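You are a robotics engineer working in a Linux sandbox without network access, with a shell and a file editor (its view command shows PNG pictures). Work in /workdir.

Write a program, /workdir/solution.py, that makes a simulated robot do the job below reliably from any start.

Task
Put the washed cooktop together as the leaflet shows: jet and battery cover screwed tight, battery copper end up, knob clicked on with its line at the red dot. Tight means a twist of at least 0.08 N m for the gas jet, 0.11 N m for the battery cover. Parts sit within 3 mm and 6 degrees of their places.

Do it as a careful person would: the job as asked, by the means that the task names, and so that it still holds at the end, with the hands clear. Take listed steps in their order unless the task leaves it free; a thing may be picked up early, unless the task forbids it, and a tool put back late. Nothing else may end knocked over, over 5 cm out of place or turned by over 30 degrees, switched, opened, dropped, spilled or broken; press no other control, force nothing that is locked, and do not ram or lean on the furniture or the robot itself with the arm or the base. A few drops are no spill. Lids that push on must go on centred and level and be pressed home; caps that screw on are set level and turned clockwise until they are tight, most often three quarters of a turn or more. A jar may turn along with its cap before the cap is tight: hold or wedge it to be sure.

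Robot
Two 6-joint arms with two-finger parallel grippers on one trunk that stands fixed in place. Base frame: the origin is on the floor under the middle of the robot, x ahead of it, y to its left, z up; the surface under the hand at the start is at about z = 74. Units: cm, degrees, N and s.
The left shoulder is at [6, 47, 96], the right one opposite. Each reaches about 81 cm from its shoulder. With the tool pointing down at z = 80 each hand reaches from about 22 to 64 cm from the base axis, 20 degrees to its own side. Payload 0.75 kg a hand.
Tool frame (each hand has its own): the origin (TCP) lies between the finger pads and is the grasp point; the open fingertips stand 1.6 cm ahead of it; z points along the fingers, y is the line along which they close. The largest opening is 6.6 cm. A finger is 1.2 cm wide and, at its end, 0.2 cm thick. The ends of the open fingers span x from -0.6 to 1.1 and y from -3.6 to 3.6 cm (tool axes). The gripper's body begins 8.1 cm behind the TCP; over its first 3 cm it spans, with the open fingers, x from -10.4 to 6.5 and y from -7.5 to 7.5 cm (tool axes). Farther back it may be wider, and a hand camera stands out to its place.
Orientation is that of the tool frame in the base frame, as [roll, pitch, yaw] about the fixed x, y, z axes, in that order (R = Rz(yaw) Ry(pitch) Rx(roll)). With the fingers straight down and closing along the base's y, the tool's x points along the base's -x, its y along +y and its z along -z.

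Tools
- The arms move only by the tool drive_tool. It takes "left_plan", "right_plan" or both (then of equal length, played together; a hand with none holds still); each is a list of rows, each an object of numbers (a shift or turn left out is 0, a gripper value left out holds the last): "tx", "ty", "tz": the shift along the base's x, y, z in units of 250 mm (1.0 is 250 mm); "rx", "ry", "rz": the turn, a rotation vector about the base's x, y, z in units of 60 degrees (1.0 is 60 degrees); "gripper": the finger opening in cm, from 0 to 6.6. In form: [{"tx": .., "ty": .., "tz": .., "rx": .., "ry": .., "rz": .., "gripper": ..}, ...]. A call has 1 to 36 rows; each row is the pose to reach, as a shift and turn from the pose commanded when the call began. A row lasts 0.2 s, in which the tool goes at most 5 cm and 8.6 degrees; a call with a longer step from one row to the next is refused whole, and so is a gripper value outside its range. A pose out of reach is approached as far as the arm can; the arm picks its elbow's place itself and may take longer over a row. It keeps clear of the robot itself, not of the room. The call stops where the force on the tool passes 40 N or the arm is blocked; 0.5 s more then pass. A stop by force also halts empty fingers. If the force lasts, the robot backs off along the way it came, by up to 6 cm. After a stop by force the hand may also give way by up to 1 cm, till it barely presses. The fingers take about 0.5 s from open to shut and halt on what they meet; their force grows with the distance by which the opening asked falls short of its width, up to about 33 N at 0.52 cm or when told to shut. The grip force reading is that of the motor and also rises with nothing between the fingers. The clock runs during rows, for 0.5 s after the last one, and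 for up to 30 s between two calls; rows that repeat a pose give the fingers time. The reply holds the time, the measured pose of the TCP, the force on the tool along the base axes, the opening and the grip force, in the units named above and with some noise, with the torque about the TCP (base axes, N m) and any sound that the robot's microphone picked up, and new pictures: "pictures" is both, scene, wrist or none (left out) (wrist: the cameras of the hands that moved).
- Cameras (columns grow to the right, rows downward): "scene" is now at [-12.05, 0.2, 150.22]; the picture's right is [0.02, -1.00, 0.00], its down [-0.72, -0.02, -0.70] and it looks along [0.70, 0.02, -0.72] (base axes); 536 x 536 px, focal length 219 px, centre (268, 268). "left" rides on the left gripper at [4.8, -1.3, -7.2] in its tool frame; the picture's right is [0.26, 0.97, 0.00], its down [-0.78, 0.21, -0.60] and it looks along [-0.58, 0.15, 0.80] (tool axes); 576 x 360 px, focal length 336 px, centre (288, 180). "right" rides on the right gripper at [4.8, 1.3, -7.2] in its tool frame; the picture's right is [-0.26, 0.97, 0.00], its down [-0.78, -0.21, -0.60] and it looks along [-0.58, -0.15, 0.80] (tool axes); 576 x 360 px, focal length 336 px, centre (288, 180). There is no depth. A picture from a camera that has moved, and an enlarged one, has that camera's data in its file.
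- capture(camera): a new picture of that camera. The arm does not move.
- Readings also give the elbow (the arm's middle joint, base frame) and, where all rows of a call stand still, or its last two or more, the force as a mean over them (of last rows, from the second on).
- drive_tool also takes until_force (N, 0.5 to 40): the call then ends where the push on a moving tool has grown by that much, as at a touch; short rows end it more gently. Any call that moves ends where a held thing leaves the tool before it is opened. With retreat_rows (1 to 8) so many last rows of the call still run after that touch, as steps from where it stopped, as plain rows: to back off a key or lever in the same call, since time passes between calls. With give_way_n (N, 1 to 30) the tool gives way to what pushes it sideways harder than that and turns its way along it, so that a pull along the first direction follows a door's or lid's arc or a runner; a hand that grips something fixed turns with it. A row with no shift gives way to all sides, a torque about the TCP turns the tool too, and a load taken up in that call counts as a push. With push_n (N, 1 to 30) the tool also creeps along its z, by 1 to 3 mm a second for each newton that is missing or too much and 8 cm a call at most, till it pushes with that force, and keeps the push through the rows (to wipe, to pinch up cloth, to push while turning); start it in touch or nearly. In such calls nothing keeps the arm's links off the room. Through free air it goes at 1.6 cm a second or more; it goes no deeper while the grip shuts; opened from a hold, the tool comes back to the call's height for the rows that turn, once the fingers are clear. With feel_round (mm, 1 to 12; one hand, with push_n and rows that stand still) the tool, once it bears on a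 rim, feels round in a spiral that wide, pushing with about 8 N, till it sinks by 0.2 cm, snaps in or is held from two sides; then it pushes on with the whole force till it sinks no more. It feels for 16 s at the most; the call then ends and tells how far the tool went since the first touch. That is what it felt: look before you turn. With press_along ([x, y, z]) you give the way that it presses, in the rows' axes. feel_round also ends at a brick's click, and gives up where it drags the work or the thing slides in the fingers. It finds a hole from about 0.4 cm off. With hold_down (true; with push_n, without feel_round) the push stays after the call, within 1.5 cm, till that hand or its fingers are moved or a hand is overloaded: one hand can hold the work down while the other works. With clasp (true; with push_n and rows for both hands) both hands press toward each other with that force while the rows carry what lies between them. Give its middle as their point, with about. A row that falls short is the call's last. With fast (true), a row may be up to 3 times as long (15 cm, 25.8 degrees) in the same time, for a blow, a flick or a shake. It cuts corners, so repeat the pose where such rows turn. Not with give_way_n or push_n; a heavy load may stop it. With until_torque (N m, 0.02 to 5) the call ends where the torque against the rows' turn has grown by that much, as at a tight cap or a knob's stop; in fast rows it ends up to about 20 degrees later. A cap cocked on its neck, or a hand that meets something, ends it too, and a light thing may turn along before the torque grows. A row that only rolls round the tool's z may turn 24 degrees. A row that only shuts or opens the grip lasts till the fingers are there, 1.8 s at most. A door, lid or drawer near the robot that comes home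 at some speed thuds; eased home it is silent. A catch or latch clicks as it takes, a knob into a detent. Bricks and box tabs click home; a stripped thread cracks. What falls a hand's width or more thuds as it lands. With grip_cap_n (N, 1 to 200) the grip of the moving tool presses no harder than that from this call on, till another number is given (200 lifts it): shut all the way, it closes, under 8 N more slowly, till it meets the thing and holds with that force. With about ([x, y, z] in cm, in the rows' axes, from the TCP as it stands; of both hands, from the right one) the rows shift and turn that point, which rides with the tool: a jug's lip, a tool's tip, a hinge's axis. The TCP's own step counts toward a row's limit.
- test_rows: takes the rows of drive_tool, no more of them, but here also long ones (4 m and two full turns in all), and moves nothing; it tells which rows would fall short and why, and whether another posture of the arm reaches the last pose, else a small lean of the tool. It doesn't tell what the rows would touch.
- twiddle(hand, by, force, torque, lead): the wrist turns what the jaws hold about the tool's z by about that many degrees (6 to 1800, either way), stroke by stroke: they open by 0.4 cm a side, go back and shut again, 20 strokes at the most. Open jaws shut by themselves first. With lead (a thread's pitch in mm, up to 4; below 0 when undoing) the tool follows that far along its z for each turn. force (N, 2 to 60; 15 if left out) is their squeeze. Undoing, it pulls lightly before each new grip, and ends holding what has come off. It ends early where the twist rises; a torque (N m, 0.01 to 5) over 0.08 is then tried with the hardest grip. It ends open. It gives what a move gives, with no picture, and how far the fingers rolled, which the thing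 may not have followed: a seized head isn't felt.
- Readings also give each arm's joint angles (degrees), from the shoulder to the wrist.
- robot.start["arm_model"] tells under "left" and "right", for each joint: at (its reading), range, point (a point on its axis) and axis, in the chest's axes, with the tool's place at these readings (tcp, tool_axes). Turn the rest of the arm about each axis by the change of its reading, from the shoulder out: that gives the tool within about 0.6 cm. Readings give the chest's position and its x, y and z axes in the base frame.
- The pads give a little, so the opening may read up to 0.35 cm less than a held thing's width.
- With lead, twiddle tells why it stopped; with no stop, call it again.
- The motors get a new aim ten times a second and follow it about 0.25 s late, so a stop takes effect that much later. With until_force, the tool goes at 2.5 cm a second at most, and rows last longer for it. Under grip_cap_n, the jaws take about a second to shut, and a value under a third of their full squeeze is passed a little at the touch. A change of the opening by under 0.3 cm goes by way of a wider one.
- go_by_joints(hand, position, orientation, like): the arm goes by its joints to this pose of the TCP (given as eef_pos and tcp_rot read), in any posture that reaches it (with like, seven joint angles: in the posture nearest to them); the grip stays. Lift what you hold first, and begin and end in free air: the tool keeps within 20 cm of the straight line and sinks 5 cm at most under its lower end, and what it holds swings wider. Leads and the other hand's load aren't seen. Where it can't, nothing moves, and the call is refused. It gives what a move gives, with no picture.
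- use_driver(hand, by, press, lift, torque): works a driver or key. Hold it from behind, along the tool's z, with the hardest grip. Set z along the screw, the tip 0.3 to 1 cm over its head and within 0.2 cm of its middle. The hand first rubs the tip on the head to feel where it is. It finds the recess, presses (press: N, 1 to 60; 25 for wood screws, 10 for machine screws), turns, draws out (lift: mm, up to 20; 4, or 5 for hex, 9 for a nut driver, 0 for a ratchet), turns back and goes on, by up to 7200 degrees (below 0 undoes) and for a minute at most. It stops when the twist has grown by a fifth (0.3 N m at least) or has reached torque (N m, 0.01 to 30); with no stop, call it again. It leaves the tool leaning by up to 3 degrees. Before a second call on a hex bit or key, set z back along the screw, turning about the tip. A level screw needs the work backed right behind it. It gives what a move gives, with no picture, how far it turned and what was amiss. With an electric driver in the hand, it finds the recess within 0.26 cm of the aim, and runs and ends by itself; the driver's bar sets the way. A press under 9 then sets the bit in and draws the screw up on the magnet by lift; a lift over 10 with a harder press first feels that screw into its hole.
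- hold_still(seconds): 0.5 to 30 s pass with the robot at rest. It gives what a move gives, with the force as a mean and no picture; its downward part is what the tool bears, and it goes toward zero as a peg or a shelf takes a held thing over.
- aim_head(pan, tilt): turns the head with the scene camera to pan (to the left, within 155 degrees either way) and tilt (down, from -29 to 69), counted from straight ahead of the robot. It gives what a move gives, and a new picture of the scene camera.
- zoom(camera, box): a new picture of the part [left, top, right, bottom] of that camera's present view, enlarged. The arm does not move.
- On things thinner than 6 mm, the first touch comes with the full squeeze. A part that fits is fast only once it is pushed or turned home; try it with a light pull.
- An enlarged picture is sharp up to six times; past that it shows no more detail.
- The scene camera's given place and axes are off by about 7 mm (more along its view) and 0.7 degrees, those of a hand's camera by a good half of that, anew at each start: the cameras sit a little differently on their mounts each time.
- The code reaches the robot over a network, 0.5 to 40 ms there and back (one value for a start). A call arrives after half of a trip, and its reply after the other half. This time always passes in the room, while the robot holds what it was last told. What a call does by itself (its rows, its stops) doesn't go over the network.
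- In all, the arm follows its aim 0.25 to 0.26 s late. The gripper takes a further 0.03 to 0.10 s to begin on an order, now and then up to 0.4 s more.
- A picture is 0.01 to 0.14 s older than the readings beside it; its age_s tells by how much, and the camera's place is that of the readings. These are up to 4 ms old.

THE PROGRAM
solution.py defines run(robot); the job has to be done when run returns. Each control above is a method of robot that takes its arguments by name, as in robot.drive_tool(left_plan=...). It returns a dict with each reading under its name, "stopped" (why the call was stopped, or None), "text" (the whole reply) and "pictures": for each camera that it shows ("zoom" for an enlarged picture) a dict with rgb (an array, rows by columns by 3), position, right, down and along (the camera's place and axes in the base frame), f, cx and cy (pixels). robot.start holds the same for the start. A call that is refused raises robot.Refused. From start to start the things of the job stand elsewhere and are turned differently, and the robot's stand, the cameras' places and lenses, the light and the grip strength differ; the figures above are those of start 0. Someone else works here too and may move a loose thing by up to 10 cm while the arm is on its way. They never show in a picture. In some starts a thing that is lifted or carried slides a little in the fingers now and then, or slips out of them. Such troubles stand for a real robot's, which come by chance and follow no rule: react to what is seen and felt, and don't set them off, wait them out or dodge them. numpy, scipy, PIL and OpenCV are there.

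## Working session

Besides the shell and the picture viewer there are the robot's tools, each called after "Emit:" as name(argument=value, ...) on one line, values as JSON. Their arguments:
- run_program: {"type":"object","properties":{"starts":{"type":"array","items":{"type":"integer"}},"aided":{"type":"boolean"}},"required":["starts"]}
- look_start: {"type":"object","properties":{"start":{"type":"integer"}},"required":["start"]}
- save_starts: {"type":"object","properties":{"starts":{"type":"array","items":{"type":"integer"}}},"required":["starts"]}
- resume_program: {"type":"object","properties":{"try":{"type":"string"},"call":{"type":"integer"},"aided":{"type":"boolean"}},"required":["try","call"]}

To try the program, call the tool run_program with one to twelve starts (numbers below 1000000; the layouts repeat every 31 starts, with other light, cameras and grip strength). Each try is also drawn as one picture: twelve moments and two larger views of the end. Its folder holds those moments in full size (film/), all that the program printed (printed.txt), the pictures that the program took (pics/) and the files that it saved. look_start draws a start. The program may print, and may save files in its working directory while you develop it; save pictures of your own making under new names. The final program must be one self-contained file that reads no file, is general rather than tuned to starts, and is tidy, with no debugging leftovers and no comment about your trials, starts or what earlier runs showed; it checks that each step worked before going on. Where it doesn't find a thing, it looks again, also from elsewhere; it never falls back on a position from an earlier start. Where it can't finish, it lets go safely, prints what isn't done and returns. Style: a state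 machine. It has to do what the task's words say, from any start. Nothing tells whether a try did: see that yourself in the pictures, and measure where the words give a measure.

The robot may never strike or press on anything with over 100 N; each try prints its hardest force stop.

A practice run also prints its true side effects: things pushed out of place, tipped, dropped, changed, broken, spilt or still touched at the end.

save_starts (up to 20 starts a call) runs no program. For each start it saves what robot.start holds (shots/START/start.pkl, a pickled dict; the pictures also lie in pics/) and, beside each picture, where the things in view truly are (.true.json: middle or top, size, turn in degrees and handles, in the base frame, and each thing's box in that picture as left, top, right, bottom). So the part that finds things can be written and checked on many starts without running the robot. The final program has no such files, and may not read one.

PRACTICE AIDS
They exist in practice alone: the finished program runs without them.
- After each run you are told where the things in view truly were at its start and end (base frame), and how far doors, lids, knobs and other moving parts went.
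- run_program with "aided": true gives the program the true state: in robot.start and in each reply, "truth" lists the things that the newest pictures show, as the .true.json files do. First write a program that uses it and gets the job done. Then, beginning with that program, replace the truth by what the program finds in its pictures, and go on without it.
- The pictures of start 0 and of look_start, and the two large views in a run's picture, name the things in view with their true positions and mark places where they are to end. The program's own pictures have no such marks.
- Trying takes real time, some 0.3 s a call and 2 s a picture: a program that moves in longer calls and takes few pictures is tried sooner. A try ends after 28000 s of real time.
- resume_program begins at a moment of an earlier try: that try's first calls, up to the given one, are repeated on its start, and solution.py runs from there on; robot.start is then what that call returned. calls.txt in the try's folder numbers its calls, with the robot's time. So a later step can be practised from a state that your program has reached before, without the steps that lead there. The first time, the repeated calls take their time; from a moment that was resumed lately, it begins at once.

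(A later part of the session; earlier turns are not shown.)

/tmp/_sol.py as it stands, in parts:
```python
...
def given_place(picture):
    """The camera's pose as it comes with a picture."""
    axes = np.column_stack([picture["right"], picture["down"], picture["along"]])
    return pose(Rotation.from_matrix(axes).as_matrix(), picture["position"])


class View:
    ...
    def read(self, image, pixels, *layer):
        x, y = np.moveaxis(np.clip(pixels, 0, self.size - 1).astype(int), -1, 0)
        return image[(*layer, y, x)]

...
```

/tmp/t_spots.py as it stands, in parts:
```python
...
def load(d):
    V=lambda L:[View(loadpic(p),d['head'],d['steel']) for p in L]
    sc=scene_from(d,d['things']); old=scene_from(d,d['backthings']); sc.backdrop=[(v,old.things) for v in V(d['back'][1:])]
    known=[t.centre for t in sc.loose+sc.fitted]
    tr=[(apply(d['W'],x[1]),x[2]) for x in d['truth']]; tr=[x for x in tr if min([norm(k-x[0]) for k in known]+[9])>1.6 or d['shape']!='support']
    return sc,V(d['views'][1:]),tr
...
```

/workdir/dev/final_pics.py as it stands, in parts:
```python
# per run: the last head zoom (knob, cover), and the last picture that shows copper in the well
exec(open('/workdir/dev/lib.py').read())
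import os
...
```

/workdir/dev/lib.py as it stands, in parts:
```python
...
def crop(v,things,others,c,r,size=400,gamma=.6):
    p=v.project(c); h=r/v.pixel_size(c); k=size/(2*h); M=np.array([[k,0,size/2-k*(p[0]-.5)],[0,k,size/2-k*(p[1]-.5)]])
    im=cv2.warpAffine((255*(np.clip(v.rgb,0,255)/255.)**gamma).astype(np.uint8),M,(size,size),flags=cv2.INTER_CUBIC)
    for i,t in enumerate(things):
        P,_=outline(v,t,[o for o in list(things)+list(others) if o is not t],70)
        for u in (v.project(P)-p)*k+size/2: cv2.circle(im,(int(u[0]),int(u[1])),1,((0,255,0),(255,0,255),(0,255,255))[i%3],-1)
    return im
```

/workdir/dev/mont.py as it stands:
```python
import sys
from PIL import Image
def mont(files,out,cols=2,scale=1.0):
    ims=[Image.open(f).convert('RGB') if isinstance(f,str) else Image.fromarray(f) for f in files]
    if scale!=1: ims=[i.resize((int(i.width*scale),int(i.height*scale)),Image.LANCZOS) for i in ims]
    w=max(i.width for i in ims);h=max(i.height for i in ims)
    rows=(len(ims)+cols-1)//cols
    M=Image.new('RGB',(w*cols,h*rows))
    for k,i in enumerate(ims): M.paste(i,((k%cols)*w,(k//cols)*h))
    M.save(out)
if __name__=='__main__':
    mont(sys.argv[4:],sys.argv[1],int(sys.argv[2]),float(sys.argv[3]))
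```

View /tmp/final_037.png

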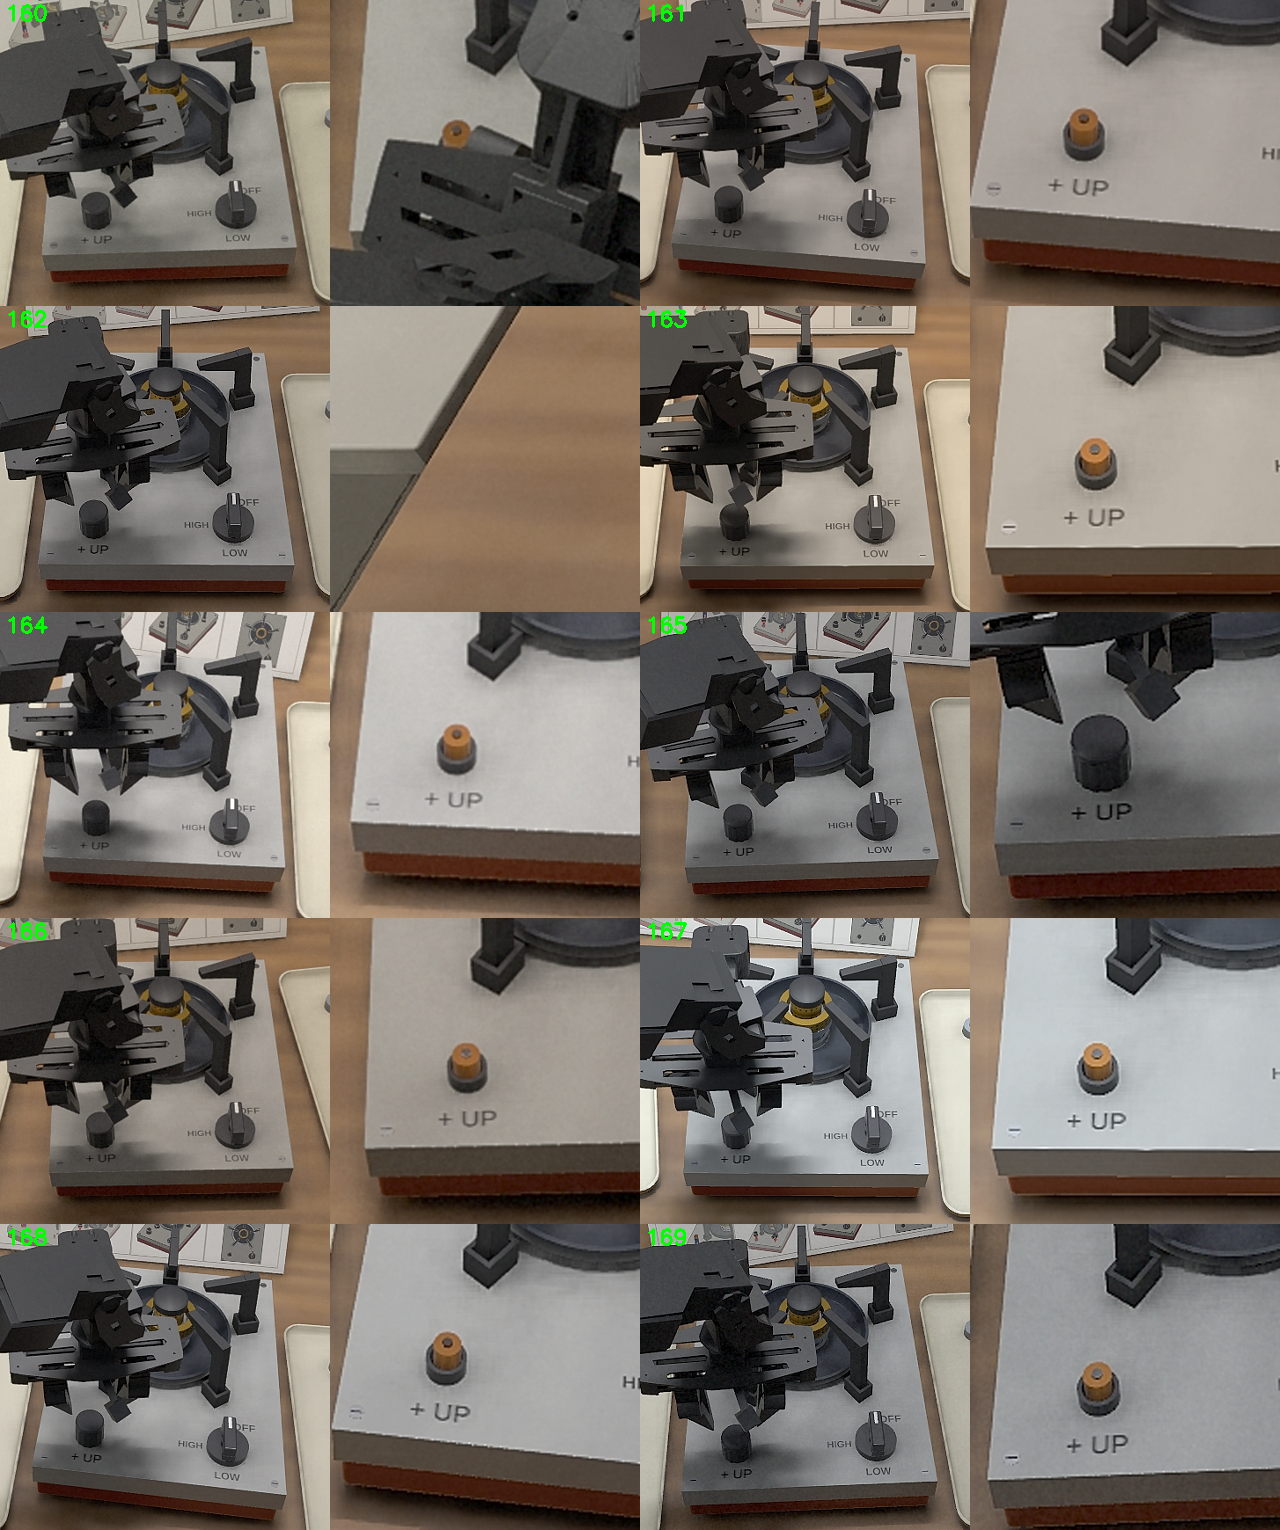

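View /tmp/ends.png

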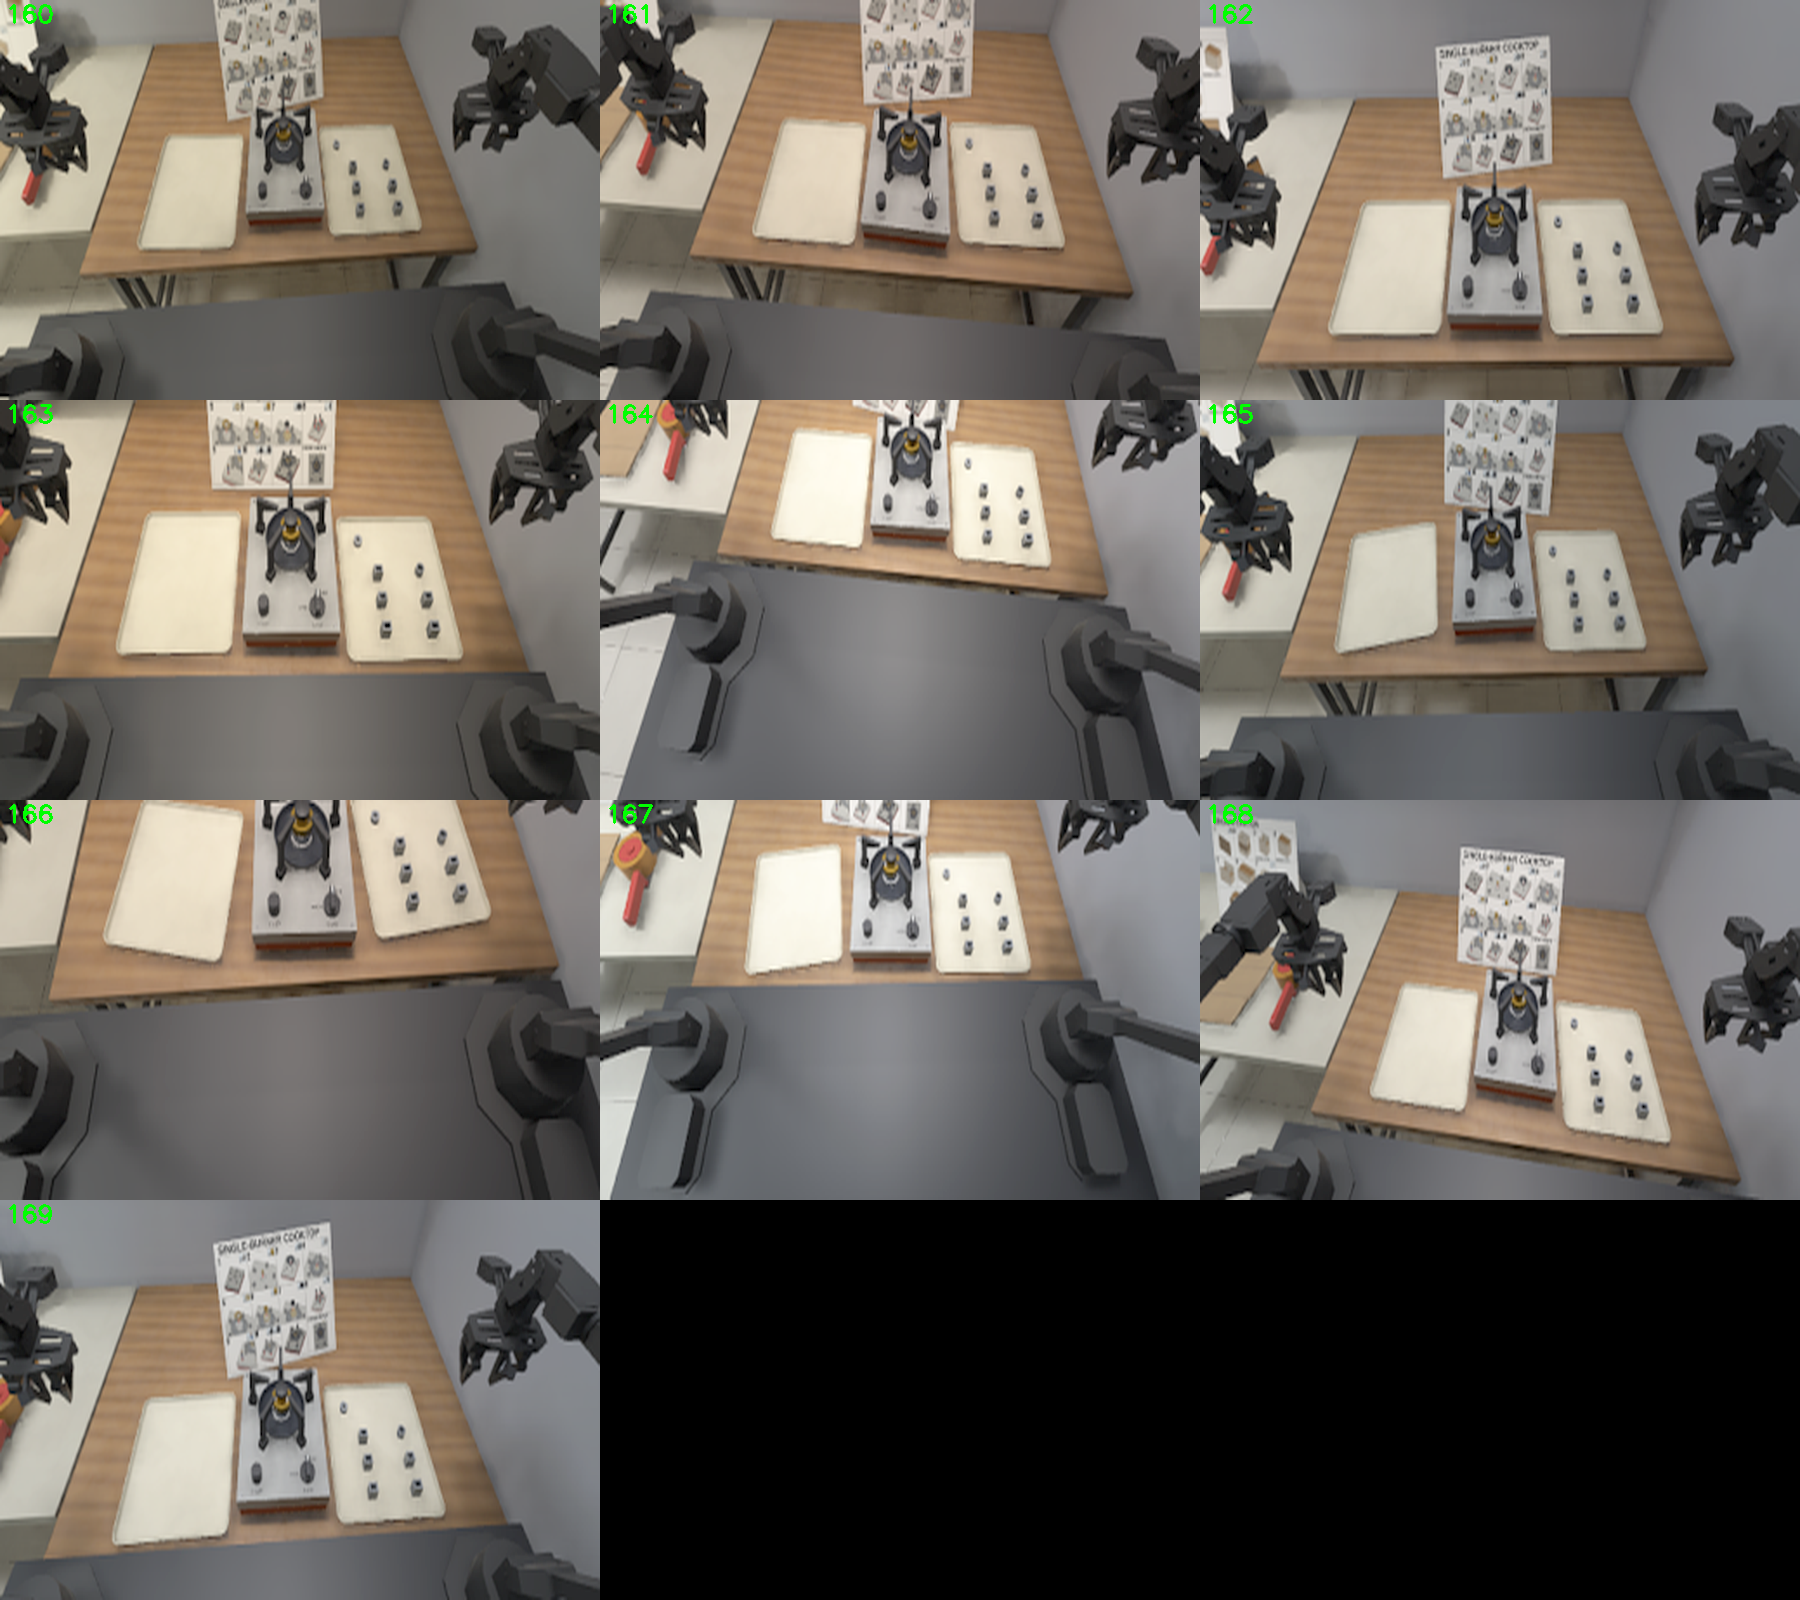

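```bash
cd /workdir && python3 - <<'EOF'
exec(open('/workdir/dev/lib.py').read())
import os
def heads(n):
    d=f'/workdir/runs/037_start{n}/pics'
    names=sorted([f[:-5] for f in os.listdir(d) if f.endswith('.json') and 'true' not in f and not f.startswith('000')],key=lambda s:int(s.split('_')[0]))
    return d,[x for x in names if json.load(open(f'{d}/{x}.json'))['position'][2]>140]
def im(d,x,box,tag):
    a=Image.open(f'{d}/{x}.png').convert('RGB'); w,h=a.size
    a=np.array(a.crop((int(box[0]*w),int(box[1]*h),int(box[2]*w),int(box[3]*h))).resize((200,200),Image.LANCZOS)); a=(255*(a/255.)**.7).astype(np.uint8); cv2.putText(a,f'{tag} {x[:-5]}',(3,14),0,.45,(0,255,0),1); return a
ims=[]
for n in (160,162,165):
    d,H=heads(n); ims+=[im(d,x,(.2,.48,.55,.83),n) for x in H[-16:-8]]
d,H=heads(164); I=[int(x.split('_')[0]) for x in H]
S=[i for i in I if all(i+k in I for k in range(7)) and i+7 not in I]; print(S)
for s in S[1:]: ims+=[im(d,f'{s+k:03d}_zoom',(0,0,1,1),164) for k in (1,2,3,4)]
mont(ims,'/tmp/m.png',8,1.0)
EOF
```

```text
[63, 703, 967]
```

View /tmp/m.png

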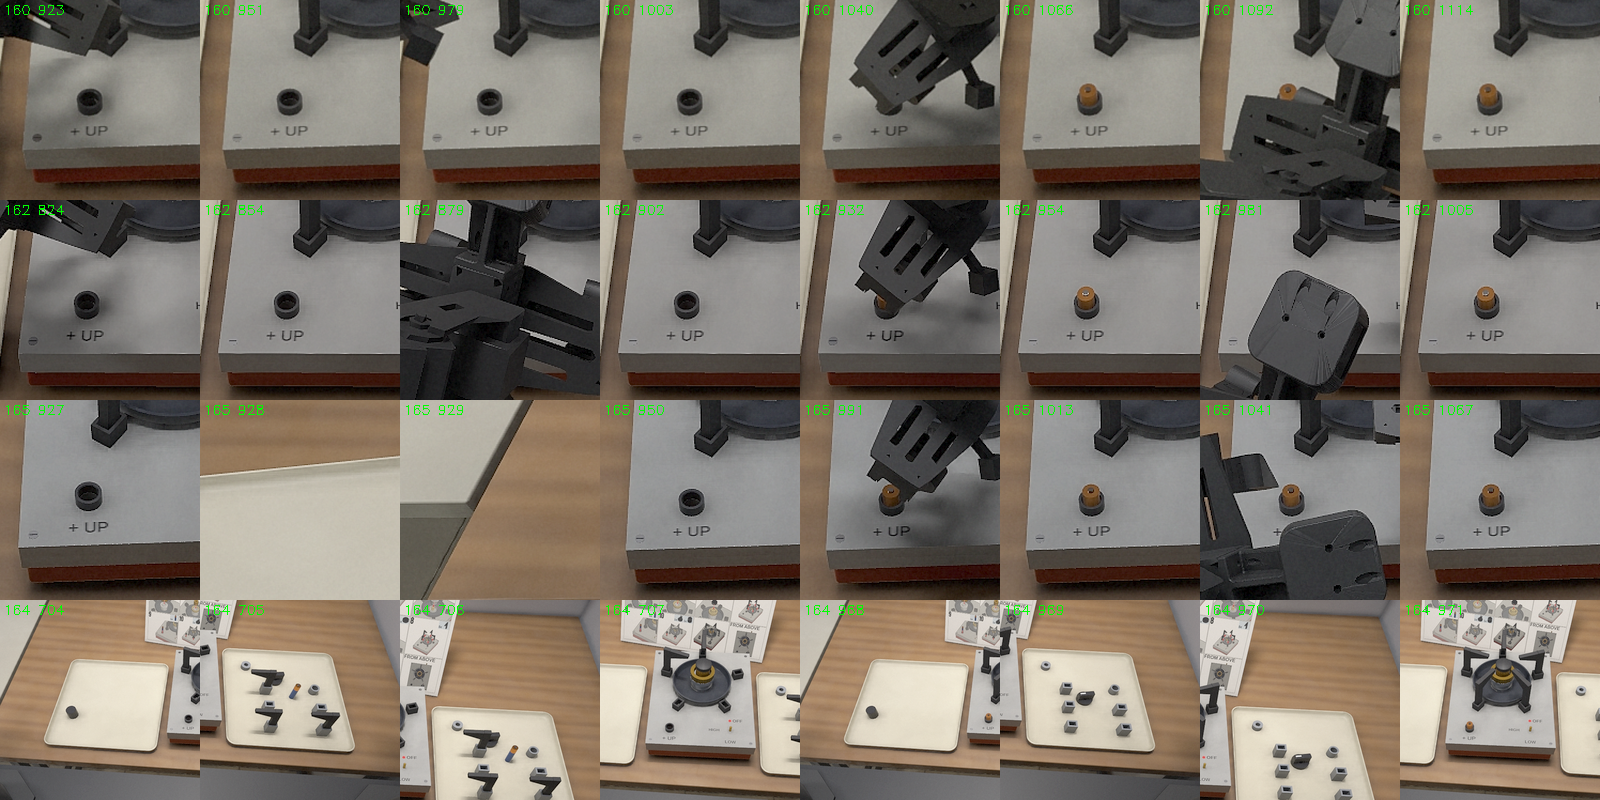

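```bash
cd /workdir && cmp solution.py /tmp/solution_037.py && echo "identical to the tried file" && python3 -c "import ast;ast.parse(open('solution.py').read());print('parses')" && wc -l solution.py && grep -nE "open\(|pickle|np\.load|imread|truth" solution.py | head
```

```text
identical to the tried file
parses
2460 solution.py
```

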